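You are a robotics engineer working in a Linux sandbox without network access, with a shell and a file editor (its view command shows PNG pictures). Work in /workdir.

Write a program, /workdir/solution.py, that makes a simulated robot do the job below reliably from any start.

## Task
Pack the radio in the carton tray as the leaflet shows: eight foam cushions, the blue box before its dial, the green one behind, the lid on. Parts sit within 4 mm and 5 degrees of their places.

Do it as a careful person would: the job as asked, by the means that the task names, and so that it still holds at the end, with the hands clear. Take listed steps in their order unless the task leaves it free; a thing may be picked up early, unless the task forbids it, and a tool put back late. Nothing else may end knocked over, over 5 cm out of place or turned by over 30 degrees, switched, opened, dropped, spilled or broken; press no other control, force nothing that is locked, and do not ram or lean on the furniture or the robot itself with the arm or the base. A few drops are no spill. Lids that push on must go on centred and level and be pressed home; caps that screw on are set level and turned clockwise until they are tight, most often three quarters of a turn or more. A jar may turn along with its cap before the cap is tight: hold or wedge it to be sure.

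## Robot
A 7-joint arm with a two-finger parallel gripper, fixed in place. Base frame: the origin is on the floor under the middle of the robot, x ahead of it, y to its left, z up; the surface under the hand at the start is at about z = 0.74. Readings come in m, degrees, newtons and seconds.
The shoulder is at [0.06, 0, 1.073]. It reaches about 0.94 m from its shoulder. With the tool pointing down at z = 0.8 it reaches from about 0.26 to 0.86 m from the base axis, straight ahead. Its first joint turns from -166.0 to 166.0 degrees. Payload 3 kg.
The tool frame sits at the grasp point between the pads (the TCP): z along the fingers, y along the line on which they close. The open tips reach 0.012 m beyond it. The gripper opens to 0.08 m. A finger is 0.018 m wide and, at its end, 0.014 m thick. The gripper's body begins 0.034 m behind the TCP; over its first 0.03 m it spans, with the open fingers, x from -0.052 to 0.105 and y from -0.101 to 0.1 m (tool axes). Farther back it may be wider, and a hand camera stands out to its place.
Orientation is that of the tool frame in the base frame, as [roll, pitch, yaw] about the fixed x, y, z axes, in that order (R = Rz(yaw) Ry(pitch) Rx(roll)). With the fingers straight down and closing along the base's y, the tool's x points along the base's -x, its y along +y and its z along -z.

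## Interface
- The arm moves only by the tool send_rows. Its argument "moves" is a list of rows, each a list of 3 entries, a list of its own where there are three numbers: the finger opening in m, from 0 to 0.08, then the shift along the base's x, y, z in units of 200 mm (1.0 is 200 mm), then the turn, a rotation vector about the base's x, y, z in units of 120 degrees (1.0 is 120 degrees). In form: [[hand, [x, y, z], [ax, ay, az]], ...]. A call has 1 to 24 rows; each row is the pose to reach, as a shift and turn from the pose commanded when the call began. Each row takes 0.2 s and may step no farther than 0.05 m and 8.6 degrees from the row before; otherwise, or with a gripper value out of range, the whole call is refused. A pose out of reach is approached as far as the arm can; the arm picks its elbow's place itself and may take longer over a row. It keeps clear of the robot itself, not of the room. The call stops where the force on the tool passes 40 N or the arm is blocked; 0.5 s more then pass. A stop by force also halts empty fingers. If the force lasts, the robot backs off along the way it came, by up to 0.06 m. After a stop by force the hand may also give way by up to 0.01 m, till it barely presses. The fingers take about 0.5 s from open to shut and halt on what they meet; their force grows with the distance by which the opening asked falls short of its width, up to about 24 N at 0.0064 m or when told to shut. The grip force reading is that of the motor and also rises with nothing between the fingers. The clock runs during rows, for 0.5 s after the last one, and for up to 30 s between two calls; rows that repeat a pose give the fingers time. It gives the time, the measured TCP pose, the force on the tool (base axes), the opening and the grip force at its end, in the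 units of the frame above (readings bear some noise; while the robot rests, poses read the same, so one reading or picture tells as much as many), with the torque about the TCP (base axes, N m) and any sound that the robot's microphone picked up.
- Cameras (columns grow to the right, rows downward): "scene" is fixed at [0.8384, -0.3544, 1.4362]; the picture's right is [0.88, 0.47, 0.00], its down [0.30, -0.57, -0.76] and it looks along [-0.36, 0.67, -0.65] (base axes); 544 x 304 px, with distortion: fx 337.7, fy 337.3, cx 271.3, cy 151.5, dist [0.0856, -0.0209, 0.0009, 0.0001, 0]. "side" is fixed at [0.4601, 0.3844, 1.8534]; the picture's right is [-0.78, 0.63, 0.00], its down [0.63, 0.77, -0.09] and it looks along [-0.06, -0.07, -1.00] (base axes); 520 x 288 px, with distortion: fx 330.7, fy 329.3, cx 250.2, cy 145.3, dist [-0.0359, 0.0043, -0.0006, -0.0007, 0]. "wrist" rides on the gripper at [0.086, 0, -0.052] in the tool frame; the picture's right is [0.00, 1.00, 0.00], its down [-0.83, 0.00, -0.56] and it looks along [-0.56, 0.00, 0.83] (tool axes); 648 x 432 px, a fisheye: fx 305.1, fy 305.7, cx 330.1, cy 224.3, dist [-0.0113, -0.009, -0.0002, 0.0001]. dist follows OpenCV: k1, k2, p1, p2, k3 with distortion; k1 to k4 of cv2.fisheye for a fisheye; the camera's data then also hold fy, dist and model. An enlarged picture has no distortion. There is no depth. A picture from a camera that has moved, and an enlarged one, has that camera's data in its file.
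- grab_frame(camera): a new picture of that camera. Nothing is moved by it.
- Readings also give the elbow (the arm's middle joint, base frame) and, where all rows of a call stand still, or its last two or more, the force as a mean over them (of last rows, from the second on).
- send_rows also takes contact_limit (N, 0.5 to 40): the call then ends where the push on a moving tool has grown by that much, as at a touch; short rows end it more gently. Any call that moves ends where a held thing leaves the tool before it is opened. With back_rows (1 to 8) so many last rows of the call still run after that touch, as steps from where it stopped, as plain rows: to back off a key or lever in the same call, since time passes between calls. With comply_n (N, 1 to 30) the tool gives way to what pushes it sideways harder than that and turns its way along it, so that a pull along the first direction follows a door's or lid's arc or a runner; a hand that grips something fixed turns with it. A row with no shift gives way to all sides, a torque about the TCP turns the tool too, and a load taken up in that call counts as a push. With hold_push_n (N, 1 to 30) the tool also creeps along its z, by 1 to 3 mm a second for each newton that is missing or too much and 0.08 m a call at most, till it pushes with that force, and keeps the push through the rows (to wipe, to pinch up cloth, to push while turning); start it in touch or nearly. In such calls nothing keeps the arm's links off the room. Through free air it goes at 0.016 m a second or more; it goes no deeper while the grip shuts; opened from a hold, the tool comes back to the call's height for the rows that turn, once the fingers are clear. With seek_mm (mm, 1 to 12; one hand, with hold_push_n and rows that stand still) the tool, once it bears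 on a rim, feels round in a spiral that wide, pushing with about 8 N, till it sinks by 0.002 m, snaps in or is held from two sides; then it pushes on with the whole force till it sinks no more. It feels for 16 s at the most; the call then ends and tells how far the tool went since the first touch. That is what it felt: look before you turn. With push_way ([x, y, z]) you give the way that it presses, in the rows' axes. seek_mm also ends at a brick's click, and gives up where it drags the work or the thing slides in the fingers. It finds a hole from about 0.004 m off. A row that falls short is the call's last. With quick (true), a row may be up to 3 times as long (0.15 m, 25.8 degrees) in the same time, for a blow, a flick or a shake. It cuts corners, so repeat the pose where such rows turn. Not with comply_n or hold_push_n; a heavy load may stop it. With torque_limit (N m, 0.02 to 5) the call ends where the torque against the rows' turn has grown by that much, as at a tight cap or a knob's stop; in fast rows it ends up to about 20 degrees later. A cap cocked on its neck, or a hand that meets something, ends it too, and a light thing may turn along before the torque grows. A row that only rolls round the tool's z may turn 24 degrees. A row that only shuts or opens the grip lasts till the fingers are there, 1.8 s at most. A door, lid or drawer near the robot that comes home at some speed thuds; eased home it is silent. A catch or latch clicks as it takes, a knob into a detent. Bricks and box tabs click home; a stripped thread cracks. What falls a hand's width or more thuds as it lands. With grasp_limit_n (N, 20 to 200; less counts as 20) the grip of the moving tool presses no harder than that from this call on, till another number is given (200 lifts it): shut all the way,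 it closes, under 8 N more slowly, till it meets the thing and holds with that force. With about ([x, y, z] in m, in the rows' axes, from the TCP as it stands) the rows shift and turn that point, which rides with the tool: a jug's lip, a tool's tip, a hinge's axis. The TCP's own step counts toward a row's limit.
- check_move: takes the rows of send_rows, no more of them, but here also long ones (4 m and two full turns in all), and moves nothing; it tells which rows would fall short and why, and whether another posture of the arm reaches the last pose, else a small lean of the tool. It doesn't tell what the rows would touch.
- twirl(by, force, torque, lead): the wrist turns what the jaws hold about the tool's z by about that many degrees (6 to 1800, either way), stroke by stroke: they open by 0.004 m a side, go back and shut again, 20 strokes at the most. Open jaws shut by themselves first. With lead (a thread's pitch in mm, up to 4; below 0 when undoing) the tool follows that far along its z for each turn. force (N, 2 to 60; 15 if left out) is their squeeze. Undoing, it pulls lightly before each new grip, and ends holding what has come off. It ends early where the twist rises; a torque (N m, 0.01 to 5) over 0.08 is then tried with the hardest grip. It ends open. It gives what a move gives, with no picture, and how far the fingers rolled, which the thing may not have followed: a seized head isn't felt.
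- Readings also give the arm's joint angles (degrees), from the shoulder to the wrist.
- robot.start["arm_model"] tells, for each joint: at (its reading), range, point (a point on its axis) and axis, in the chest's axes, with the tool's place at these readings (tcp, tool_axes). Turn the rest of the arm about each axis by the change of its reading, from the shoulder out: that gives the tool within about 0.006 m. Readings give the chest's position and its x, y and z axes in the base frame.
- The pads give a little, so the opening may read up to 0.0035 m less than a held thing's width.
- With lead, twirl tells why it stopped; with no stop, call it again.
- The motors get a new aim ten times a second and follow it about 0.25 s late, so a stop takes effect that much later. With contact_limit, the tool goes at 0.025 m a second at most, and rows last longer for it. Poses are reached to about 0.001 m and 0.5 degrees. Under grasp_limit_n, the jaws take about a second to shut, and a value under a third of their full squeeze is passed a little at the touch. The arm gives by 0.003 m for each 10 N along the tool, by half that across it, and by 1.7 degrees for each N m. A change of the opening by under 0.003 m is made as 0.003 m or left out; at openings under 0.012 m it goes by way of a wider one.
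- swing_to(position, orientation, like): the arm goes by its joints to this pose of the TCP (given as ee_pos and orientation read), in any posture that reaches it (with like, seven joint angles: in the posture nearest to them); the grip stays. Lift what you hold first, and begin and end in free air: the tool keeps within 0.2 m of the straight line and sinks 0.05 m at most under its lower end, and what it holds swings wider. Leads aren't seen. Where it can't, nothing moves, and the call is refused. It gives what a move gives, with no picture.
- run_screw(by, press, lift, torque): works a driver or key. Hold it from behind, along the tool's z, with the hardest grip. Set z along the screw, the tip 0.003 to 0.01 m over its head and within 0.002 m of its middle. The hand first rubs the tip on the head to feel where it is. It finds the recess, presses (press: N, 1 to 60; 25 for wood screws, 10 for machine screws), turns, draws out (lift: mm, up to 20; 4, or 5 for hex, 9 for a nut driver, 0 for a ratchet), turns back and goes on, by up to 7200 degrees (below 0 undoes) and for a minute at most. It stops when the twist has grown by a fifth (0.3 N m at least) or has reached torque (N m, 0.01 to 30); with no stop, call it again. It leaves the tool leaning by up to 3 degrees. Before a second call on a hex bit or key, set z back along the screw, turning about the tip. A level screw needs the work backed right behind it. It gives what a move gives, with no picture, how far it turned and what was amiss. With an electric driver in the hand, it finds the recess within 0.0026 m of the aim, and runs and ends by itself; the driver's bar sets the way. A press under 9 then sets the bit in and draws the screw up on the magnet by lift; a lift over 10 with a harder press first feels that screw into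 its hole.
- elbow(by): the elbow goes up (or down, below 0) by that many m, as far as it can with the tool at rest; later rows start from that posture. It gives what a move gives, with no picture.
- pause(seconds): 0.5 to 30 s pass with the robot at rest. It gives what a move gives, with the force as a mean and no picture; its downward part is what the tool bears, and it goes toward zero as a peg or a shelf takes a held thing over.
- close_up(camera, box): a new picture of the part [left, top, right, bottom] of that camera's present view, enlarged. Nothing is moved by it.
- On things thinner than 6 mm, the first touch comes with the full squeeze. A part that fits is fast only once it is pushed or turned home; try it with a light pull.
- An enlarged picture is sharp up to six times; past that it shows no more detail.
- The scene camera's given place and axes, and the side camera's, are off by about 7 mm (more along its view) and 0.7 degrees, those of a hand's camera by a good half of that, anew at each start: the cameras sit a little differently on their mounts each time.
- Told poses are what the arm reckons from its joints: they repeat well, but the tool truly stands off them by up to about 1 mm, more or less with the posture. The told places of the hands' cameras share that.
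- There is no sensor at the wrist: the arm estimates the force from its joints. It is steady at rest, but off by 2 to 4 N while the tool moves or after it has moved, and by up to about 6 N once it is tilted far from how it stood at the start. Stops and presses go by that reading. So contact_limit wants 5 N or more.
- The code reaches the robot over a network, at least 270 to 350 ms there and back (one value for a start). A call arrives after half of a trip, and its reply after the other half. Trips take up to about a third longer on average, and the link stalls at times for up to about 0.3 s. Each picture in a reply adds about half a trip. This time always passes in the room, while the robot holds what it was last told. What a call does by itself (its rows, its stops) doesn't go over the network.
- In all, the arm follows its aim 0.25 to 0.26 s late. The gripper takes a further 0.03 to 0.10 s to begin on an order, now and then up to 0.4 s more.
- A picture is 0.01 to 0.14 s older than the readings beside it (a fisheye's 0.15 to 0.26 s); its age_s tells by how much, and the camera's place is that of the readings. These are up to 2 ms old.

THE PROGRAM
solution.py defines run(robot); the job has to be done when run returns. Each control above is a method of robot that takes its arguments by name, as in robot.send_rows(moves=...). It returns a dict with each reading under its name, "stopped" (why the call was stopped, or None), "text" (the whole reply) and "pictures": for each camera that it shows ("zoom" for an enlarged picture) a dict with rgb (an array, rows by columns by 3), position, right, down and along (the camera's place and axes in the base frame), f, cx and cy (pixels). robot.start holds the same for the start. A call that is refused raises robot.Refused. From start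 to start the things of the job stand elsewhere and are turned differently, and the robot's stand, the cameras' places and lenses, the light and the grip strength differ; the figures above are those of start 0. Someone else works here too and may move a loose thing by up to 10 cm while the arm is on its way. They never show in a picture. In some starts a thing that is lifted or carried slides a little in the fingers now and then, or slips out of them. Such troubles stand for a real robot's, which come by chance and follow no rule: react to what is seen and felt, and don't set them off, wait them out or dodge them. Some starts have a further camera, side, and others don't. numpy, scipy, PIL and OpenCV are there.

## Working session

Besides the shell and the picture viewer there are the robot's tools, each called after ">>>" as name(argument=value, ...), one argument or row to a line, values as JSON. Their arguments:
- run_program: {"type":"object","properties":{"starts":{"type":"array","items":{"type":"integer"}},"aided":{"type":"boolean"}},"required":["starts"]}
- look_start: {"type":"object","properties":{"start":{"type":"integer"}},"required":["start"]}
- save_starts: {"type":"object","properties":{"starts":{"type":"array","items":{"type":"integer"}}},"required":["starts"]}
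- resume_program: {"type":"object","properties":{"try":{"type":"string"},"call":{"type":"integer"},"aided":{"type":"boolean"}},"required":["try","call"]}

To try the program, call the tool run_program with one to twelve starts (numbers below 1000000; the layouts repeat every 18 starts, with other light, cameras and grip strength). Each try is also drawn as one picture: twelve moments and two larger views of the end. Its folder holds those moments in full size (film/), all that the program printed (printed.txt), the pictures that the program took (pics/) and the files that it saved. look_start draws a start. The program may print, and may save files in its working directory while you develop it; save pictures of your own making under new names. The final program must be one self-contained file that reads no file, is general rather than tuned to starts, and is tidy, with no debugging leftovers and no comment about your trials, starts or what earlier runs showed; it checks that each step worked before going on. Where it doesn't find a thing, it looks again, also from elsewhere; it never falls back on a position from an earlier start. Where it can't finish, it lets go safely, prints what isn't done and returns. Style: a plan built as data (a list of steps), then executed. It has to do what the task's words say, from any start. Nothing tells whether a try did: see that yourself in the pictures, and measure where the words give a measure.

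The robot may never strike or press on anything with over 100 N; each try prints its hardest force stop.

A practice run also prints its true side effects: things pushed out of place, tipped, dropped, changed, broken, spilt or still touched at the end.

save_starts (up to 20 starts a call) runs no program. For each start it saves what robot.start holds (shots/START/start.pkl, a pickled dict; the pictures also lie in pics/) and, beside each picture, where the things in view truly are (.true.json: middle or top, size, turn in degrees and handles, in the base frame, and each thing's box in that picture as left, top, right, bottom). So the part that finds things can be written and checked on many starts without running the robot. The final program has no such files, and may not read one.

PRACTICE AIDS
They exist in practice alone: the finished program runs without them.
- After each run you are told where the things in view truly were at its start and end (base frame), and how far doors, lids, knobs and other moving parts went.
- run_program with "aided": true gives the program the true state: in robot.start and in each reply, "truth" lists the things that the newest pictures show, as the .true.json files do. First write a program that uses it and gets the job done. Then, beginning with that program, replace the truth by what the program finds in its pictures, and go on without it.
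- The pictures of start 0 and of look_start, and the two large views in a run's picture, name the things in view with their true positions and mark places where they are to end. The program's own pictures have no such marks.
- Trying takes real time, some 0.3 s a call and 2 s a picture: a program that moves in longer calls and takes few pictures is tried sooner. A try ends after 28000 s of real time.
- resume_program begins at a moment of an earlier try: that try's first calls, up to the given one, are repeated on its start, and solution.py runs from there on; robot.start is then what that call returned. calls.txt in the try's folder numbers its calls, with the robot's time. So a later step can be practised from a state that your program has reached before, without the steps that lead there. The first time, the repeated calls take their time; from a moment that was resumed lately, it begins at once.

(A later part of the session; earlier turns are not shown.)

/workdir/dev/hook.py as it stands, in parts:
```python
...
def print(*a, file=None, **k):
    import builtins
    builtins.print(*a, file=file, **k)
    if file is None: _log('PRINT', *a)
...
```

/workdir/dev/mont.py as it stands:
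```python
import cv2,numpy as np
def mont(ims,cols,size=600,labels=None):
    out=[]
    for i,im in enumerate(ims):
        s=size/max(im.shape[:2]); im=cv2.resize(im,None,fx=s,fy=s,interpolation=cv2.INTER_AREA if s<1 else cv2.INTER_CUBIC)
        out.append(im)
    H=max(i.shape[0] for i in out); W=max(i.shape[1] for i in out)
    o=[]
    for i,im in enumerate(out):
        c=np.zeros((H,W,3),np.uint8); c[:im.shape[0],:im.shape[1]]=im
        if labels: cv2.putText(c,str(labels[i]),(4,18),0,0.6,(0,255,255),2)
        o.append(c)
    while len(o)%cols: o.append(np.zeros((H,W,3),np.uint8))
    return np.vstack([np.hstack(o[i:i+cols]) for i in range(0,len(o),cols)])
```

```bash
cd /workdir; sed -n 1130,1528p solution.py
```

```text
                None)


class Packer:
    def __init__(self, robot, shapes):
        self.scene = Scene(robot, shapes)
        self.arm = self.scene.arm
        self.seated = {}
        self.tucks = Counter()
        self.dial_known = False
        self.set_aside = None

    def packed(self, shape):
        return next(part for part in self.scene.pack if part.shape is shape)

    def seat_pose(self, seat, offset=(0, 0, 0)):
        x, y, z, yaw = seat.place
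        return self.packed(seat.base).pose @ upright(x * MM, y * MM, z * MM, yaw * DEG) @ pose(np.multiply(offset, MM))

    def is_in_the_way(self, part):
        """Whether the loose part lies on the pack, or is a big one that lies aslant on something."""
        return self.scene.is_on_pack(part) or part.shape in (RADIO, LID) and lean_of(part.pose) > 6 * DEG

    def choose(self, part, seat, others):
        """The deepest and most upright way to take the part with which the hand can also seat it, if any."""
        def ends(choice):
            return part.pose @ choice.stance @ choice.grip, self.seat_pose(seat, choice.hold.offset) @ choice.grip

        choices = sorted(ways_to_take(part, seat.shape, others),
                         key=lambda choice: (choice.hold.tips[2], awkwardness(ends(choice))))
        return next((choice for choice in choices if has_room(ends(choice)[1], choice.hold, others)), None)

    def free_places(self, shape, others):
        """Parts of that shape as they could stand where others have stood, far from the table's edge first."""
        places = [old for old in self.scene.places if old.shape in (RADIO, LID, *CAPS)]
        for old in sorted(places, key=lambda old: -self.scene.depth(old.middle)):
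            for turn in np.arange(0, 360, 30) * DEG:
                new = Part(shape, old.pose @ upright(0, 0, 0, turn))
                if old.spans(new.outline, 12 * MM).all() and not touches(new.outline, others, 7 * MM, 0):
                    yield new

    def transfer(self, part, choice, new):
        if self.pick(part, choice):
            self.set_down(new.pose)

    def rearrange(self, part, seat):
        """Brings a part that can't go to the seat from where it is, or as it lies, a step closer to that."""
        others = self.scene.obstacles(part)
        goals = [new for new in self.free_places(seat.shape, others) if self.choose(new, seat, others)]
        way = way_to(part, goals, others)
        if not way and ways_to_lift(part, part.shape, others):
            stopovers = (new for new in self.free_places(part.shape, others) if way_to(new, goals, others))
            way = way_to(part, list(itertools.islice(stopovers, 12)), others)
        shifters = (self.drag, self.push) if part.shape.size[2] < 30 * MM else (self.push, self.drag)
        if way:
            self.transfer(part, *way)
        elif not any(shifter(part, others) for shifter in shifters):
            raise Trouble(f"the {part.shape.name} can't be gripped where it is")

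    def shoves(self, part, others):
        """Shifts over free table after which the hand could take the part: short ones, towards the robot first."""
        headings = bearing(part.middle) + np.pi + np.array(sorted(range(-180, 180, 15), key=abs)) * DEG
        grips = (HOLDS, [0]), (HOLDS, PITCHES[1::3]), (EDGE_HOLDS, EDGE_PITCHES[1::3])
        for grip, distance, heading in itertools.product(grips, (0.04, 0.07, 0.1, 0.14), headings):
            shift = distance * towards(heading)
            new, = moved([part], pose(shift))
            if (self.scene.depth(new.middle) >= min(self.scene.depth(part.middle), 0)
                    and not any(touches(part.outline + share * shift, others, share * 8 * MM, 0) for share in (0.5, 1))
                    and any(ways_to_take(new, new.shape, others, *grip))):
                yield shift

    def drag(self, part, others):
        """Draws a part that is out of reach into the open with the fingertips on its top. Tells if there was a way."""
        tools = sorted(ways_to_press(part, others),
                       key=lambda tool: awkwardness([tool]) + norm(tool[:3, 3] - SHOULDER) / MM)
        for shift, tool in ((shift, tool) for shift in self.shoves(part, others) for tool in tools):
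            end = raised(pose(shift) @ tool, -4 * MM)
            if reachable(end) and is_clear(waypoints(tool, end, 0.02), 0, others, 3 * MM, 0):
                self.arm.opening = 0
                if self.scene.travel(raised(tool, 0.025)):
                    self.arm.move(raised(tool, -10 * MM), touch=6)
                    self.arm.wipe(shift, push=7)
                    part.pose = pose(shift) @ part.pose
                self.arm.move(raised(self.arm.aim, HOVER))
                return True
        return False

    def push(self, part, others):
        """Pushes a part into the open from behind. Tells if there was a way."""
        for shift in self.shoves(part, others):
            tools = ways_to_push(part, unit(shift), 0.036, [part, *others], range(0, 360, 45))
            for tool in sorted(tools, key=lambda tool: awkwardness([tool])):
                end = pose(shift + PUSH_GAP * unit(shift)) @ tool
                if reachable(end) and is_clear(waypoints(tool, end, 0.02), 0, others, 3 * MM, 2 * MM):
                    self.arm.opening = 0
                    if self.scene.travel(raised(tool, HOVER)) and self.arm.move(tool, touch=6):
                        self.arm.move(end, touch=15)
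                        part.pose = pose(self.arm.tool[:3, 3] - tool[:3, 3] - PUSH_GAP * unit(shift)) @ part.pose
                    self.arm.move(raised(pose(-PUSH_GAP / 2 * unit(shift)) @ self.arm.aim, HOVER), step=0.02)
                    return True
        return False

    def pick(self, part, choice):
        """Takes a last look from just over the part, grips and lifts it. Tells whether it is held."""
        scene, arm, hold = self.scene, self.arm, choice.hold
        arm.opening = hold.opening * MM
        if not scene.travel(backed_off(part.pose @ choice.stance @ choice.grip, HOVER)):
            return False
        found = fit(scene.look(), [part], scene.standing(part), CLOSELY)
        if found.edges < GOOD_SCORE:
            return False
        part.pose = found.parts[0].pose
        taken = Part(choice.shape, part.pose @ choice.stance)
        grasp = taken.pose @ choice.grip
        if arm.move(backed_off(grasp, HOVER - 5 * MM)) and arm.move(grasp, touch=8):
            arm.set_fingers(0, grasp_limit_n=LIGHT_GRIP if part.shape in BOXES + LYING else FULL_GRIP)
            if 0.35 < arm.width / MM / hold.width < 1.2:
                scene.take(part, taken, hold.width * MM)
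                arm.move(raised(arm.aim, 0.035), step=0.012)
                return True
        arm.set_fingers(hold.opening * MM)
        arm.move(backed_off(arm.aim, HOVER))
        return False

    def hook_on(self, seat):
        """Takes the held lid down over the cushions, its nearest corner first. Tells whether nothing caught."""
        x, y, _ = np.sign(apply(inv(self.seat_pose(seat)), SHOULDER))
        for aside, height, share in HOOKING:
            place = self.seat_pose(seat, (aside * x, aside * y, height)) @ pose(turn=share * DIP * (-y, x, 0))
            self.arm.move(place @ self.scene.grip, touch=10)
            if self.arm.tool[2, 3] > (place @ self.scene.grip)[2, 3] + 3 * MM:
                return False
        return True

    def lower(self, seat, hold):
        """Takes the held part down to its seat, looking at it and at the pack on the way. Tells if it got there."""
        scene, arm = self.scene, self.arm
        *aside, bottom = hold.offset

        def tool_for(height):
            return self.seat_pose(seat, (*aside, height)) @ scene.grip

        scene.carry(tool_for(seat.heights[0]))
        for height, next_height in zip(seat.heights, (*seat.heights[1:], bottom)):
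            views = scene.look()
            if not scene.see_held(views):
                break
            if seat.shape is LID:
                lined_up = self.hook_on(seat)
            else:
                lined_up = scene.see_group(views, scene.pack, (UNMOVED, LEVEL)) and arm.move(tool_for(height))
            if not (lined_up and arm.move(tool_for(next_height), touch=6)):
                break
        if arm.tool[2, 3] < tool_for(bottom + (7 if seat.shape is LID else 10))[2, 3]:
            return True
        arm.move(raised(arm.aim, tool_for(seat.heights[0])[2, 3] - arm.aim[2, 3]), step=0.02)
        return False

    def settle(self, seat, hold):
        """Brings the lowered part home and eases the grip."""
        scene, arm = self.scene, self.arm

        def tool_for(along, across):
            tool = self.seat_pose(seat, (across, along, 0) if hold.heading else (along, across, 0)) @ scene.grip
            return raised(tool, arm.aim[2, 3] - tool[2, 3])

        arm.loaded = False
        if seat.shape is LOW_CAP:
            arm.move(tool_for(-2, -2), step=0.002)
        elif seat.shape is HIGH_CAP:
            # The squeezed foam is set down with its wall, 10 mm from its middle when free, at the radio. It swells
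            # away from the radio between the fingers, which then push it home.
            arm.move(raised(tool_for(0.3, -10 * (1 - arm.width / MM / hold.width)), -1.5 * MM), step=0.001)
            arm.set_fingers((hold.width + 2) * MM)
            arm.move(tool_for(0.3, 1.8), tool_for(0.3, 0), step=0.001)
        elif seat.shape in BOXES:
            arm.send([arm.aim] * 5, [(hold.width + 2) * MM] * 5)

    def set_down(self, place):
        scene, arm = self.scene, self.arm
        scene.carry(raised(place @ scene.grip, HOVER))
        scene.see_held(scene.look())
        arm.move(raised(place @ scene.grip, HOVER / 2))
        arm.move(raised(place @ scene.grip, TABLE_Z - BOARD_Z - 2 * MM), touch=6)
        self.set_aside = scene.let_go()
        scene.loose.append(self.set_aside)

    def put_back(self, hold):
        """Sets the held part down on the nearest free place that the hand can take it to."""
        scene, others = self.scene, self.scene.obstacles()
        places = [new.pose for new in self.free_places(scene.held.shape, others)
                  if has_room(new.pose @ scene.grip, hold, others)]
        if not places:
            raise Trouble(f"there is no place to put the {scene.held.shape.name}")
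        self.set_down(min(places, key=lambda place: norm(place @ scene.grip - self.arm.aim)))

    def seat_error(self, part, seat):
        """How far the part is off the seat, as a share of what is allowed."""
        errors = [inv(self.seat_pose(seat)) @ stance for stance in stances(part, seat.shape)]
        return min([max(norm(error[:3, 3]) / (3 * MM), norm(turn_of(error)) / (3.5 * DEG)) for error in errors])

    def is_seated(self, seat, views):
        """Whether the part is seen on its seat, or is hidden. A cushion seen very near its seat counts as on it."""
        part = self.seated[seat]
        others = self.scene.standing(part)
        if judge(views, [part], others).count < 60:
            return True
        found = fit_warily(views, [part], others, (CLOSELY, LEVEL), part.pose)
        if found.score < 0.45 or self.seat_error(found.parts[0], seat) > 1:
            return False
        part.pose = levelled(found.parts[0].pose, part.pose[2, 3])
        if part.shape in CAPS and self.seat_error(part, seat) < 0.3:
            part.pose = self.seat_pose(seat)
        return True

    def review(self):
        """Looks over the pack. A part that isn't on its seat counts as loose again, as does one that covers it."""
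        scene = self.scene
        self.arm.opening = WIDE_OPEN
        views = scene.see_pack(pitch=-30 if scene.pack[-1].shape is LID else -10)
        if self.dial_known:
            scene.see_group(views, [part for part in scene.pack if part.shape in (RADIO, HIGH_CAP)], (CLOSELY, LEVEL))
        seats = [seat for seat in self.seated if seat.base is (RADIO if self.dial_known else TRAY)]
        lost = [seat for seat in seats if not self.is_seated(seat, views) and not self.is_seated(
            seat, scene.look_round(self.seated[seat].middle, 0.22, yaw_of(self.seated[seat].pose), (-30, -15, 0)))]
        for seat in seats:
            if seat in lost or lost and seat.shape in (RADIO, LID):
                scene.pack.remove(self.seated[seat])
                scene.loose.append(self.seated.pop(seat))

    def take_off(self, part):
        """Takes a loose part that lies on the pack away to a free place."""
        part = self.scene.inspect(part)
        if part:
            others = self.scene.obstacles(part)
            way = way_to(part, list(self.free_places(part.shape, others)), others)
            if not way:
                raise Trouble(f"the {part.shape.name} can't be taken off the pack")
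            self.transfer(part, *way)

    def next_part(self, seat):
        """The part for the seat: best one at it, in the way, the right way up, just set aside, free, or near."""
        def order(part):
            merits = (self.seat_error(part, seat) < 3, self.is_in_the_way(part), part.shape is seat.shape,
                      part is self.set_aside, any(ways_to_take(part, part.shape, self.scene.obstacles(part))))
            return [not merit for merit in merits] + [norm(part.middle - self.seat_pose(seat)[:3, 3])]

        return self.scene.locate(seat.shape.name, order)

    def note_seated(self, seat):
        self.seated[seat] = Part(seat.shape, self.seat_pose(seat))
        self.scene.pack.append(self.seated[seat])

    def fill(self, seat):
        part = self.next_part(seat)
        if not part:
            return
        if self.seat_error(part, seat) < 0.8:
            self.scene.loose.remove(part)
            self.note_seated(seat)
        elif self.seat_error(part, seat) < 3 and self.proud_sides(part, seat):
            self.push_home(part, seat)
        elif not (choice := self.choose(part, seat, self.scene.obstacles(part))):
            self.rearrange(part, seat)
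        elif self.pick(part, choice):
            if any(self.lower(seat, choice.hold) for _ in range(1 if seat.shape is LID else 2)):
                self.settle(seat, choice.hold)
                self.scene.let_go()
                self.note_seated(seat)
            else:
                self.put_back(choice.hold)

    def pack(self, seat):
        """One try at filling the seat, or at clearing the way to it, and a look at what came of it."""
        scene = self.scene
        strays = [part for part in scene.loose if self.is_in_the_way(part) and part.shape.name != seat.shape.name]
        try:
            if strays:
                self.take_off(max(strays, key=lambda part: part.middle[2]))
            else:
                self.fill(seat)
        except Dropped:
            last_place = scene.let_go().middle
            scene.find_pack()
            scene.search_round(last_place, [Part(seat.shape, self.seat_pose(seat))])
        self.review()

    def proud_sides(self, part, seat):
        """How far a high cushion stands out where the lid would catch on it, and the way to push it back."""
        frame = self.seat_pose(seat)
        distances = -28 * MM - apply(inv(frame), part.outline)[:, :2].min(axis=0)
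        return [(distance, way) for distance, way in zip(distances, frame[:3, :2].T)
                if distance > 1.5 * MM and seat.shape is HIGH_CAP and self.tucks[seat] < MOST_TUCKS]

    def proud_seats(self):
        return [seat for seat, part in self.seated.items() if self.proud_sides(part, seat)]

    def push_home(self, part, seat):
        """Pushes a high cushion up to the radio with the side of the shut fingers."""
        scene, arm = self.scene, self.arm
        distance, way = max(self.proud_sides(part, seat), key=lambda side: side[0])
        self.tucks[seat] += 1
        tools = list(ways_to_push(part, way, 0.02, scene.obstacles()))
        if not tools:
            return
        outside = min(tools, key=lambda tool: awkwardness([tool]))
        arm.opening = 0
        if scene.travel(raised(outside, 0.035)):
            if arm.move(outside, touch=6):
                arm.move(pose((PUSH_GAP + distance + 1.2 * MM) * way) @ outside, step=0.001)
                part.pose = self.seat_pose(seat)
            arm.move(outside, raised(outside, HOVER), step=0.01)

    def tuck(self):
        seat = self.proud_seats()[0]
        self.push_home(self.seated[seat], seat)
        self.review()

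    def find_tray(self):
        self.scene.begin()

    def find_dial(self):
        """Turns the radio's frame so that its dial, the long side that isn't red, faces along -y."""
        scene, radio = self.scene, self.packed(RADIO)
        panel = np.mgrid[-65:65:27j, -55.5:-55.5:1j, 45:80:8j].reshape(3, -1).T * MM
        sides = sorted((radio.pose @ upright(0, 0, 0, turn) for turn in (0, np.pi)),
                       key=lambda side: norm(apply(side, panel.mean(axis=0)) - SHOULDER))
        for distance, side in itertools.product((0.27, 0.22, 0.33), sides):
            points = apply(side, panel)
            headings = yaw_of(side) + np.array([90, 70, 110, 50, 130]) * DEG
            for view in scene.look_at(points.mean(axis=0), distance, headings, (-10, 0)):
                red_share = np.mean(hue_of(sample(view.balanced, view.project(points)))[:, 0] > 0.22)
                if fit([view], scene.pack, scene.loose, CLOSELY).score > GOOD_SCORE and not 0.08 < red_share < 0.3:
                    radio.pose = side @ upright(0, 0, 0, np.pi * (red_share > 0.08))
                    self.dial_known = True
                    return
        self.review()

    def has_tray(self):
        return bool(self.scene.pack)

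    def knows_dial(self):
        return self.dial_known

    def is_tight(self):
        return any(seat.shape is LID for seat in self.seated) or not self.proud_seats()

    def is_filled(self, seat):
        return seat in self.seated

    def withdraw(self):
        """Sets down what is still held, right where the hand is, and lifts the hand clear."""
        if self.scene.held:
            self.arm.loaded = False
            self.arm.move(raised(self.arm.aim, BOARD_Z + 10 * MM - self.arm.aim[2, 3]), touch=6)
            self.scene.let_go()
        self.arm.move(raised(self.arm.aim, max(1.0 - self.arm.aim[2, 3], 0)))


# ---------------------------------------------------------------- the plan

Step = namedtuple("Step", "name action check arguments", defaults=[()])
CORNERS = [(-1, -1, 0), (1, -1, 90), (1, 1, 180), (-1, 1, 270)]
MOST_TRIES = 10


def packing(name, *seat):
    return Step(name, Packer.pack, Packer.is_filled, (Seat(*seat),))


PLAN = [
    Step("find the tray", Packer.find_tray, Packer.has_tray),
    *[packing(f"low cushion {number}", LOW_CAP, TRAY, (71 * x, 46 * y, 3.7, yaw), (37,))
      for number, (x, y, yaw) in enumerate(CORNERS, 1)],
    packing("radio", RADIO, TRAY, (0, 0, 21.7, 0), (46,)),
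    Step("find the dial", Packer.find_dial, Packer.knows_dial),
    packing("blue box", BLUE_BOX, RADIO, (0, -64.5, -18, 0), (116, 38)),
    packing("green box", GREEN_BOX, RADIO, (0, 64.5, -18, 180), (116, 38)),
    *[packing(f"high cushion {number}", HIGH_CAP, RADIO, (70.1 * x, 45.1 * y, 52, yaw), (46,))
      for number, (x, y, yaw) in enumerate(CORNERS, 1)],
    Step("tuck in the cushions", Packer.tuck, Packer.is_tight),
    packing("lid", LID, RADIO, (0, 0, 85.5, 0), (50,)),
]


def run(robot):
    """Works at the first step that isn't done, again if its check fails or a later one undoes it."""
    packer = Packer(robot, [TRAY] + [seat.shape for step in PLAN for seat in step.arguments])
    tries = Counter()
    try:
        while left := [step for step in PLAN if not step.check(packer, *step.arguments)]:
            step = left[0]
            tries[step] += 1
            if tries[step] > MOST_TRIES:
                raise Trouble(f"the step '{step.name}' keeps failing")
            step.action(packer, *step.arguments)
    except (Trouble, robot.Refused) as trouble:
        print(f"Stopped because {trouble}. Not done:", ", ".join(step.name for step in left))
    packer.withdraw()
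```

```bash
cd /workdir; cat > /tmp/callpat.py <<'E'
import sys,glob
for r in sorted(glob.glob('/workdir/runs/09[01]_*')):
    L=[l.split() for l in open(r+'/calls.txt')]
    s=''.join({'send_rows':'.','grab_frame':'g','swing_to':'S','pause':'p','check_move':'c','elbow':'e'}.get(l[3],'?') for l in L)
    print(r.split('/')[-1],len(L),L[-1][1]); print(s)
E
python3 /tmp/callpat.py
```

```text
090_start3006 341 786.5
.SgSgSgSgSgSg.g.g..g.g.g.g.g..g.g.g.g.g..g.......g......g.g.g.g.g......g......g.g.g.g..g.......g......g.g.g.g..g.......g......g.g..g.g.g......g.....g.g..g.g.g.g.......g..g......g.g..g.g.g.......g..g......g.g.g.eg..g.......g........g.g.g.g.g.......g........g.g.g.g..g.......g........g.g.g.g..g.......g........g.g..g.g..g.......g.........g..g.
090_start3007 341 763.2
.SgSgSgSgSgSg.g.g..g.g.g.g.g..g.g.g.g.g..g......g......g.g.g.g.g......g.......g.g.g.g..g.......g......g.g.g.g.g.......g.......g.g.g.g.g......g.....g.g.g.g.g.g.......g..g......g.g..g.g.g.......g..g......g.g.g.g.g.......g.........g.g.g.g.g.......g.........g.g.g.g..g.......g.........g.g.g.g..g.......g........g.g.e.g.g..g.......g.........g..g.
090_start3008 392 932.8
.SgSgSgSgSgSg.g.g..g.g.g.g.g..g.g.g.g.g..g......g......g.g.g.g.g......g.......g.g.g.g..g.......g......g.g.g.g.g.......g.......g.g.g.g.g.......g.....g.g.g.g.g.g.......g..g......g.g..g.g.g.......g..g......g.g.g.g.g.......g.........g.g.g.g.g.......g........g.g.g.g..g........g.g.g.g.g.g.g.g.g.g.......g........g.g.g.g..g..g.g.g.g.g.g.g..g.g.g.g.g.......g........g.g..g.g..g.....e.g.........g..g.
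090_start3009 345 777.4
.SgSgSgSgSgSg.g.g..g.g.g.g.g..g.g.g.g.g..g.......g......g.g.g.g..g......g......g.g.g.g.g.......g......g.g.g.g..g......g......g.g.g.g..g.......g.....g.g..g.g.g.g.......g..g......g.g..g.g.g.......g..g......g.g.g.g..g.......g........g.g.g.e.g..g.g.g.......g........g.g.g.g.g.......g........g.g.g.g.g.......g........g.g..g.g..g.......g.........g..g.
090_start3010 338 799.1
.SgSgSgSgSgSg.g.g.g.g.g.g.g..g.g.g.g.g..g......g......g.g.g.g..g......g.......g.g.g.g..g......g......g.g.g.g.g.......g......g.g.g.g..g.......g.....g.g.g.g.g.g.......g..g......g.g.g.g.g.......g..g......g.g.g.g.g.......g........g.g.g.g.g.......g........g.g.g.g..g.......g........g.g.g.g..g........g.........g.g.g.g.g.......e.g.........g..g.
090_start3011 345 769.0
.SgSgSgSgSgSg.g.g..g.g.g.g.g..g.g.g.g.g.g......g......g.g.g..g.g......g.......g.g.g..g..g.......g......g.g.g..g.g......e.g.......g.g..g.g..g.......g.....g.g.g.g.g.g.......g..g......g.g..g.g.g.......g..g......g.g.g.g.g.......g.........g.g.g.g.g.......g.........g.g.g.g..g.......g.........g.g.g.g..g.......g........g.g..g.g..g......g.........g..g.
090_start3012 367 841.7
.SgSgSgSgSgSg.g.g..g.g.g.g.g..g.g.g.g.g..g.......g......g.g.g.g.g......g......g.g.g.g.g......g......g.g.g.g..g.g.g.g.g..g.g.g.g.g.g.g.e.g.......g......g.g..g.eg.g......g.....g.g..g.g.g.g.......g..g......g.g..g.g.g.......g..g......g.g.g.eg.g.......g........g.g.g.g.g.......g........g.g.g.eg..g.......g........g.g.g.g..g.......g.........g.g..g.g..g.......g.........g.g.
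090_start3013 366 841.9
.SgSgSgSgSgSg.g.g.g.g.g.g.g..g.g.g..g.g..g......g......g.g..g.g..g......g......g.g..g.g.g.......g.......g.g..g.g.g......g......g.g.g.g..g.......g.....g.g..g..g.g.g.......g..g......g.g.g.g.g.......g..g......g.g..g.g.g.......g........g.g..g.g..eg.......g........g.g..g.g..g.......g.........g.g..g.g..g.......g........g.g.....g.g.g.g.....g.g.g.g..g.......g.........g.g.
090_start3014 346 781.3
.SgSgSgSgSgSg.g.g.g.g.g.g.g..g.g.g..g.g..g......g......g.g..g.g.eS.g......g......g.g..g.g..g......g......g.g..g.eg..g.......g......g.g.g.g..g....e....g.....g.g.g.g.g.g.......g..g......g.g.g.g.g.......g..g......g.g..g.g.g.......g.........g.g.g.g.g.......g........g.g.g.g.e.g.......g........g.g.g.eg.g.......g........g.g.g.g..g.......g.........g.g.
090_start3015 378 898.9
.SgSgSgSgSgSg.g.g..g.g.g.g.g..g.g.g.g.g.g......g......g.g.g.g..g......g......g.g.g.g..g.......g......g.g.g.g.g......g......g.g.g.g..g......g.....g.g..g.g.g.g.......g.g.g.g.g.g.g.g.g.g.......g..g......g.g.g.g.g.......g..g......g.g.g.g..g........g........g.g.g.g..g.......g........g.g.g.g.g.......g.........g.g.g.g..g.......g........g.g.g.g.....e.g.g.g.g..g......g.........g.eS.g.
090_start3016 370 820.3
.SgSgSgSgSgSg.g.g..g.g.g.g.g..g.g.g.g.g..g.......g......g.g..g.g.g......g......g.g..g.g..g......g......g.g.g.g.g.......g......g.g..g.g.g......g.....g.g..g.g.g.g.......g..g......g.g..g.g.g.......g..g......g.g.g.g..g......g.........g.g.g.g.g.......g........g.g.g.g..g.......g........g.g.g.g.g.......g.........g.g.g.g.g.g.g......g..g......g.g.e.g.g..g........g.........g.g.
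090_start3017 342 781.4
.SgSgSgSgSgSg.g.g.g.g.g.g.g..g.g.g..g.g..g......g......g.g..g.g.g......g......g.g..g.g.e.g......g......g.g..g.g.g.......g......g.g.g.g.g.......g.....g.g.g.g.g.g.......g..g......g.g.g.g.g.......g..g......g.g..g.g.g.......g........g.g..g.g.g.......g........g.g..g.g..g.......g...e.....g.g..g.g.g.......g...e......g.g.g.g.g.......g.........g..g.
091_start123456 461 1123.8
.SgSgSgSgSgSg..g.g.g.g.g.g.g..g.g.g.g.g..g......g......g.g.g.g.g.......g......g.g.g.g..g......g......g.g.g.g.g...........g.g.g.g.g.g.g..g.g.g.......g......g.g.g.g..g........g.....g.g.g.g.g.g........g.g..g.g.g.g.g.g.g.g.......g..g......g.g.g.g.g.......g..g......g.g.g.g..g.......g........g.g.g.eg.g.......g........g.g.g.g..g.....e.g.....g.g.g.g..g........g.........g.g.g.g.g.......g........g.g.g.g..g.......g.g..g.g.g.g.g......g.g.g.g..g........g.........g.eS.g.
091_start3018 338 751.1
.SgSgSgSgSgSg..g.g.g.g.g.g.g..g.g.g.g.g..g......g......g.g.g.g..g......g......g.g.g.g.g......g......g.g.g.g..g.......g......g.g.g.g..g........g.....g.g.g.g.g.g.......g..g......g.g.g.g.g.......g..g......g.g.g.g..g......g........g.g.eg.g.g.......g........g.g.g.eg.g.......g........g.g.g.g.g.......g........g.g.g.g..g........g.........g.e.g.
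091_start3019 366 847.3
.SgSgSgSgSgSg.g.g..g.g.g.g.g..g.g.g.g.g..g........g.g.g.g.g.g.g.g.g.g......g......g.g.g.g.g......g......g.g.g.g..g.......g......g.g.g.g..g......g......g.g..g.g.S.g......g.....g.g..g.g.g.g.......g..g......g.g..g.g.g.......g..g......g.g.g.g.g.......g........g.g.g.g.g.......g........g.g.g.g..g.......g........g.g.g.g.g.......g.........g.g..g.g..g.......g.........g..g.
091_start3020 338 738.0
.SgSgSgSgSgSg.g.g.g.g.g.g.g..g.g.g.g.g..g......g......g.g.g.g.g......g......g.g.g.g.e.g......g......g.g.g.eg..g.......g......g.g.g.g..g........g.....g.g.g.g.g.g.......g..g......g.g.g.g.g.......g..g......g.g.g.g.g.......g.........g.g.g.g.g.......g........g.g.g.g..g.......g........g.g.g.g..g.......g........g.g.g.g..g........g.........g.g.
091_start3021 360 807.2
.SgSgSgSgSgSgSgSgSgSgSgSgSgSg.g.g..g.g.g.g.g..g.g.g.g.g..g......g......g.g.g.g.g......g.......g.g.g.g..g.......g......g.g.g.g..g.......g.......g.g.g.g..g.......g.....g.g.g.g.g.g.......g..g......g.g..g.g.g.......g..g......g.g.g.g.g.......g.........g.g.g.g.g.......g.........g.g.g.g..g.......g.........g.g.g.g..g.......g........g.g..g.g..g......e.g.........g..g.
091_start3022 387 897.2
.SgSgSgSgSgSg..g.g.g.g.g.g.g..g.g.g.g.g..g......g......g.g.g.g.g......g.......g.g.g.g..g......g......g.g.g.g.g.g.g.g.g.g.......g.......g.g.g.g..g.......g......g.g.g.g.g.g.......g..g.......g.g.g.g.g.......g..g.......g.g.g.g..g......g......g.g.g.g.g.......g........g.g.g.g.g.......g.........g.g.g.g.g.......g........g.g.g.g..g.......g.........g.g.g.g......g.g.g.g..g.......g..........g..g.
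091_start3023 341 777.0
.eSgSgSgSgSgSg.g.g..g.g.g.g.g..g.g.g.g.g..g......g......g.g.g.g..g......g.......g.g.g.g.g.......g......g.g.g.g.g.......g......g.g..g.g.g......e.g.....g.g.g.g.g.g.......g..g......g.g..g.g.g.......g..g......g.g.g.g.g.......g........g.g.g.g.g.......g.........g.g.g.g.g.......g.........g.g.g.g.g.......g.........g.g..g.g.g.......g.........eg..g.
091_start40003 359 806.5
.SgSgSgSgSgSg.g.g.g.g.g.g.g..g.g.g..g.g..g......g......g.g..g.g..g......g......g.g..g.g.g.......g.......g.g..g.g.g......g......g.g.g.g..g.......g.....g.g..g..g.g.g.......g..g......g.g.g.g.g.......g..g......g.g..g.g.g.......g.e........g.g..g.g..g.......g........g.g..g.g..g.......g.........g.g..g.g..g.......g........g.g.g.g.....g.g.g.g..g.......g.........g.g.
091_start500001 359 813.2
.SgSgSgSgSgSgSgSgSgSgSgSgSgSg.g.g..g.g.g.g.g..g.g.g.g.g..g......g......g.g.g.g.g......g.......g.g.g.g..g.......g......g.g.g.g.g.......g.......g.g.g.g..g.......g.....g.g.g.g.g.g.......g..g......g.g..g.g.g.......g..g......g.g.g.g.g.......g.........g.g.g.g.g.......g.........g.g.g.g..g.......g.........g.g.g.g..g.......g........g.g..g.g..g......e.g.........g..g.
091_start51234 369 834.7
.SgSgSgSgSgSg.g.g..g.g.g.g.g..g.g.g.g.g..g......g......g.g.g.g.g......g......g.g.g.g.g......g......g.g.g.g..g.......g......g.g.e.eg.eS.g.g......g.....g.g..g.g.g.g.......g..g......g.g..g.g.g.......g..g......g.g.g.eg.g.......g........g.g.g.g.g.......g........g.g.g.g..g.......g........g.g.g.g..g.g.g.eg.g..g.g.g.g.g.g.eg.g.......g.........g.g..g.g..g.......g.........g.g.
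091_start77777 408 945.8
.SgSgSgSgSgSg.g.g..g.g.g.g.g..g.g.g.g.g..g......g......g.g.g.g..g......g.......g.g.g.g.g.......g......g.g.g.g..g.......g.......g.g..g.g..g..........g.g.g.g.g.g.g..g.g.e.g......g.....g.g.g.g.g.g.......g..g......g.g..g.g.g.......g.g.g.g.g.g.g..g.g.g.......g..g......g.g.g.eg.g.......g.........g.g.g.g.g.......g........g.g.g.g.g.......g........g.g.g.g.g.......g........g.g......g.g.e.g.g.g.......g.........g..g.
091_start987654 338 771.0
.SgSgSgSgSgSg..g.g.g.g.g.g.g..g.g.g.g.g..g......g......g.g.g.g..g......g......g.g.g.g.g......g......g.g.g.g..g.......g......g.g.g.g..g........g.....g.g.g.g.g.g.......g..g......g.g.g.g.g.......g..g......g.g.g.g.e.g......g........g.g.g.g.g.......g........g.g.g.eg.g.......g........g.g.g.eg.g.......g........g.g.g.g..g........g.........g..g.
```

```bash
cd /workdir; ls runs/091_start123456/pics | head -20; cat > /tmp/gidx.py <<'E'
import sys,glob,re
for r in sorted(glob.glob('/workdir/runs/09[01]_*')):
    L=[l.split() for l in open(r+'/calls.txt')]
    s=''.join({'send_rows':'.','grab_frame':'g','swing_to':'S','pause':'p','check_move':'c','elbow':'e'}.get(l[3],'?') for l in L)
    # long run of motion (a pick) followed by a run of many looks
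    hits=[(m.start()+1,m.end()) for m in re.finditer(r'g[.e]{6,}(g[.eS]{1,2}){7,}',s)]
    print(r.split('/')[-1],[(a,b,s[:a].count('g'),s[:b].count('g')) for a,b in hits])
E
python3 /tmp/gidx.py
```

```text
000_scene.json
000_scene.png
000_side.json
000_side.png
000_wrist.json
000_wrist.png
003_wrist.json
003_wrist.png
006_wrist.json
006_wrist.png
008_wrist.json
008_wrist.png
011_wrist.json
011_wrist.png
013_wrist.json
013_wrist.png
016_wrist.json
016_wrist.png
020_wrist.json
020_wrist.png
090_start3006 []
090_start3007 []
090_start3008 [(264, 293, 76, 86), (299, 345, 87, 104)]
090_start3009 []
090_start3010 []
090_start3011 []
090_start3012 [(94, 135, 32, 48)]
090_start3013 []
090_start3014 []
090_start3015 [(157, 185, 50, 60)]
090_start3016 [(298, 322, 83, 90)]
090_start3017 []
091_start123456 [(110, 143, 37, 47), (190, 220, 60, 70), (399, 422, 114, 121)]
091_start3018 []
091_start3019 [(42, 71, 19, 29)]
091_start3020 []
091_start3021 []
091_start3022 [(95, 122, 32, 42)]
091_start3023 []
091_start40003 []
091_start500001 []
091_start51234 [(275, 322, 77, 94)]
091_start77777 [(138, 168, 43, 52), (220, 249, 67, 77)]
091_start987654 []
```

```bash
cd /workdir; cat > /tmp/pm2.py <<'E'
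import sys,glob,os,cv2
sys.path.insert(0,'/workdir/dev')
from mont import mont
def grab(run,ks):
    fs=sorted(glob.glob(f'/workdir/runs/{run}/pics/*_wrist.png'))
    return [fs[k] for k in ks]
def sheet(rows,out,size=260):
    fs=[];ls=[]
    for run,k in rows:
        g=grab(run,range(k,k+6)); fs+=g; ls+=[run.split('start')[1]+':'+str(k+i) for i in range(6)]
    cv2.imwrite(out,mont([cv2.imread(f) for f in fs],6,size,ls))
sheet([('090_start3008',76),('090_start3015',50),('091_start3019',19),('091_start3022',32)],'/tmp/dropA.png',300)
sheet([('091_start123456',37),('091_start123456',60),('091_start123456',114),('091_start77777',43),('091_start77777',67)],'/tmp/dropB.png',300)
sheet([('090_start3008',87),('090_start3012',33),('090_start3016',84),('091_start51234',78)],'/tmp/dropC.png',300)
E
python3 /tmp/pm2.py
```

```text
(no output)
```

View /tmp/dropA.png

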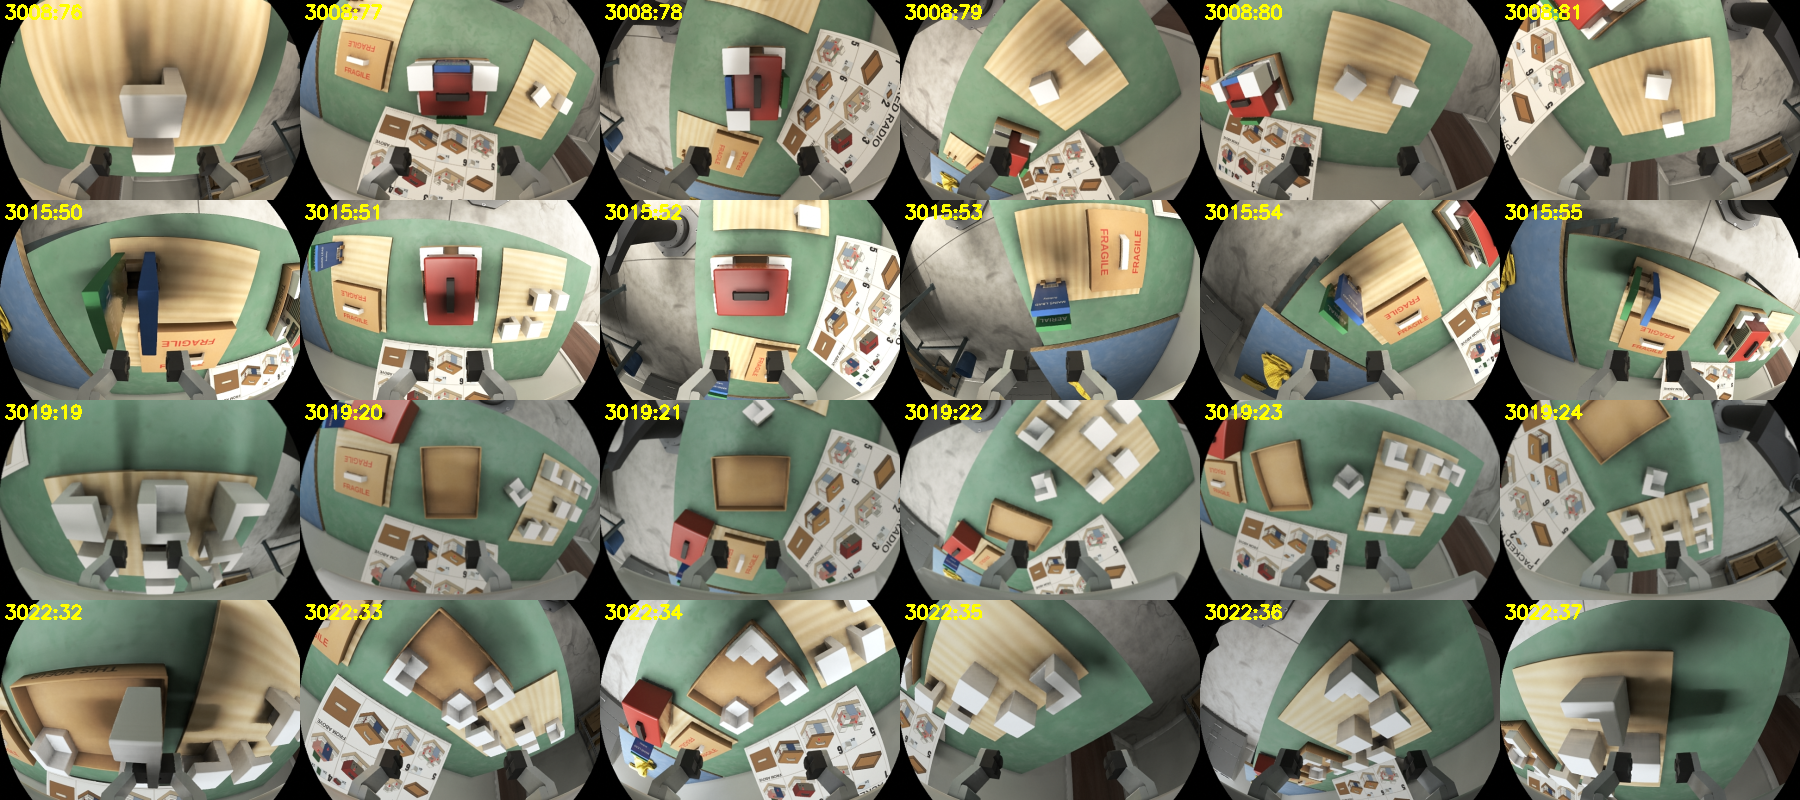

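View /tmp/dropB.png

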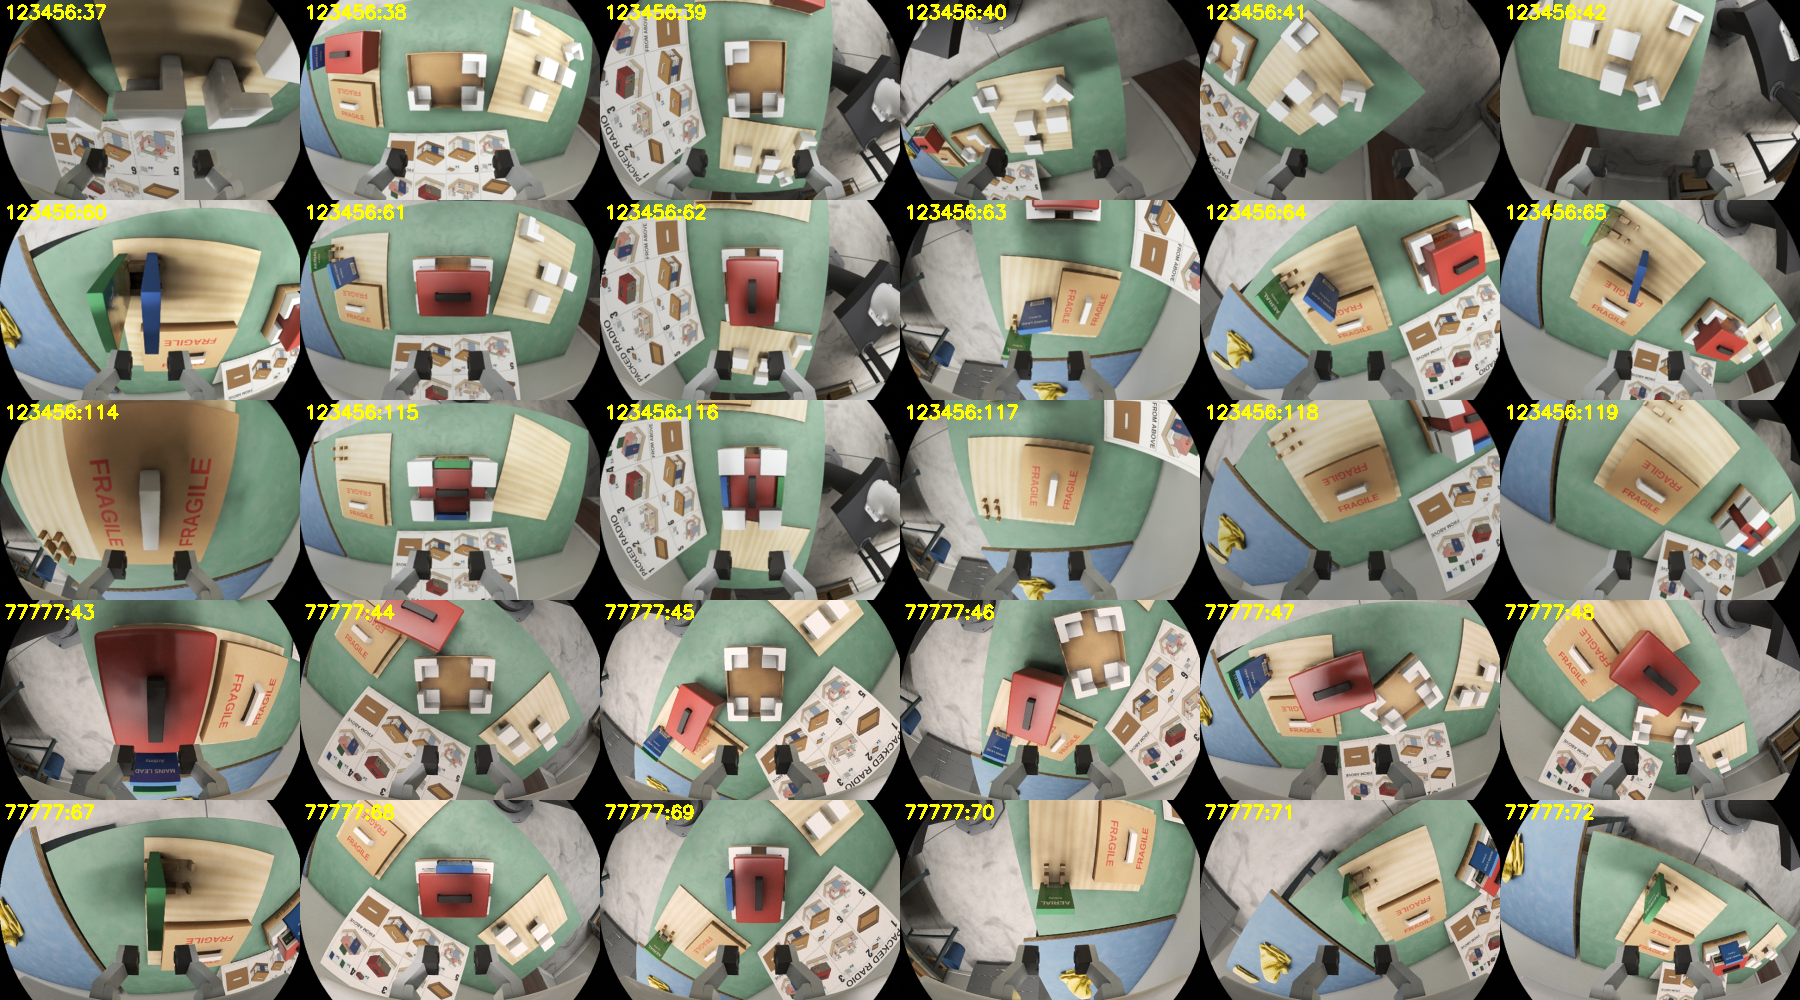

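View /tmp/dropC.png

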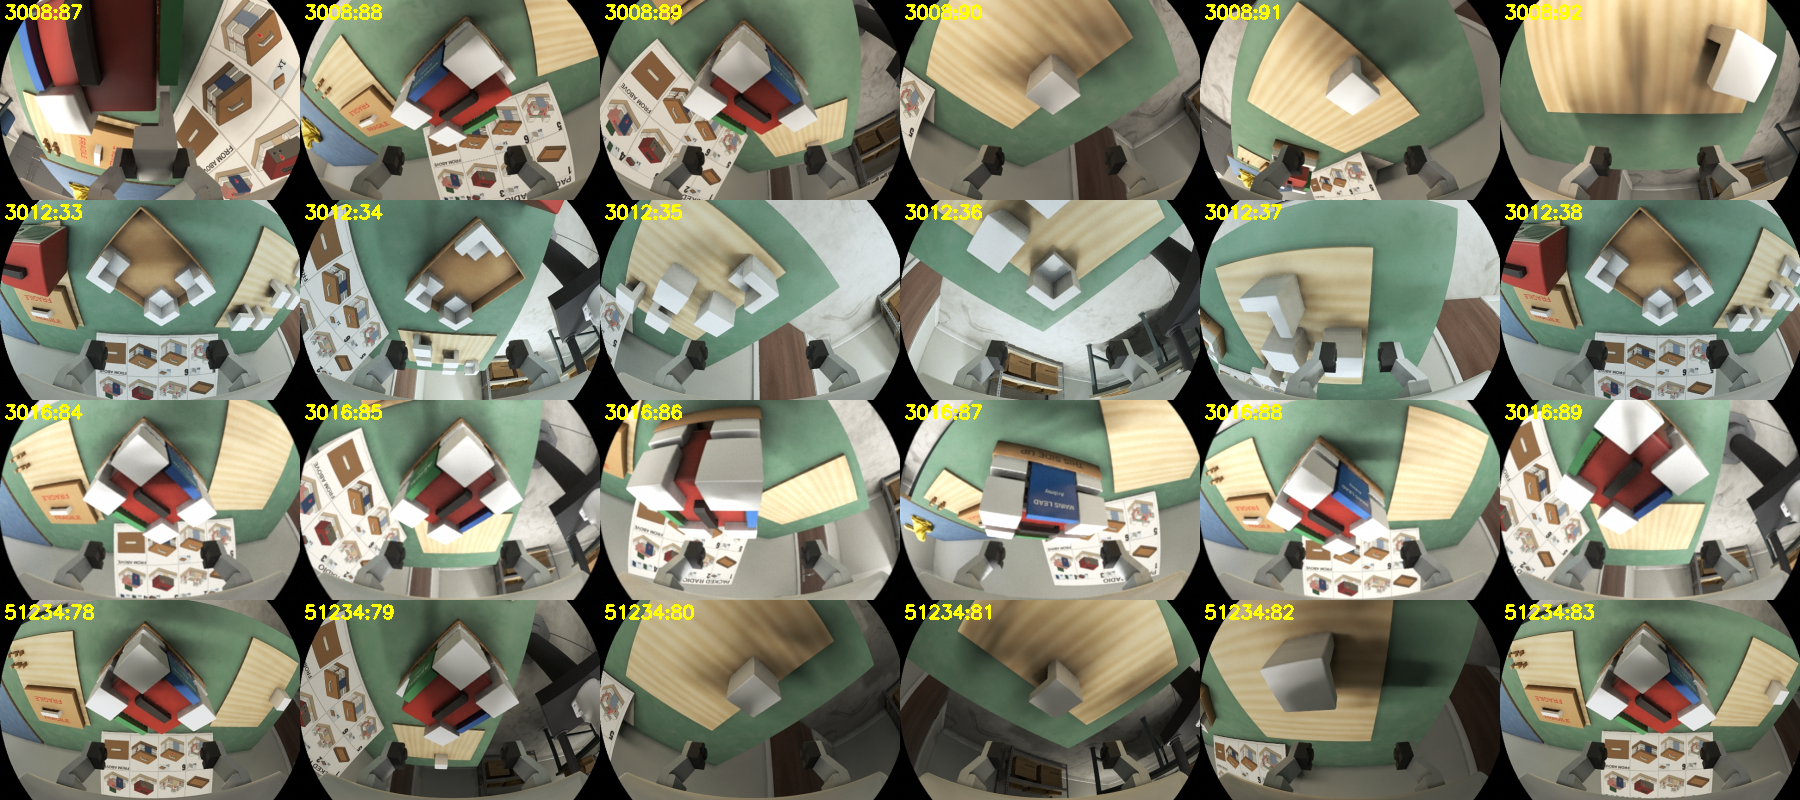

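```bash
cd /workdir; cat >> /tmp/pm2.py <<'E'
def sheet2(run,ks,out,cols,size):
    cv2.imwrite(out,mont([cv2.imread(f) for f in grab(run,ks)],cols,size,[run.split('start')[1]+':'+str(k) for k in ks]))
sheet2('091_start123456',[59,60,61,63,64,65,66,67,68,69,70,71,75,76,77,78],'/tmp/dropD.png',4,440)
sheet2('090_start3016',range(83,99),'/tmp/dropE.png',4,440)
E
python3 /tmp/pm2.py
```

```text
(no output)
```

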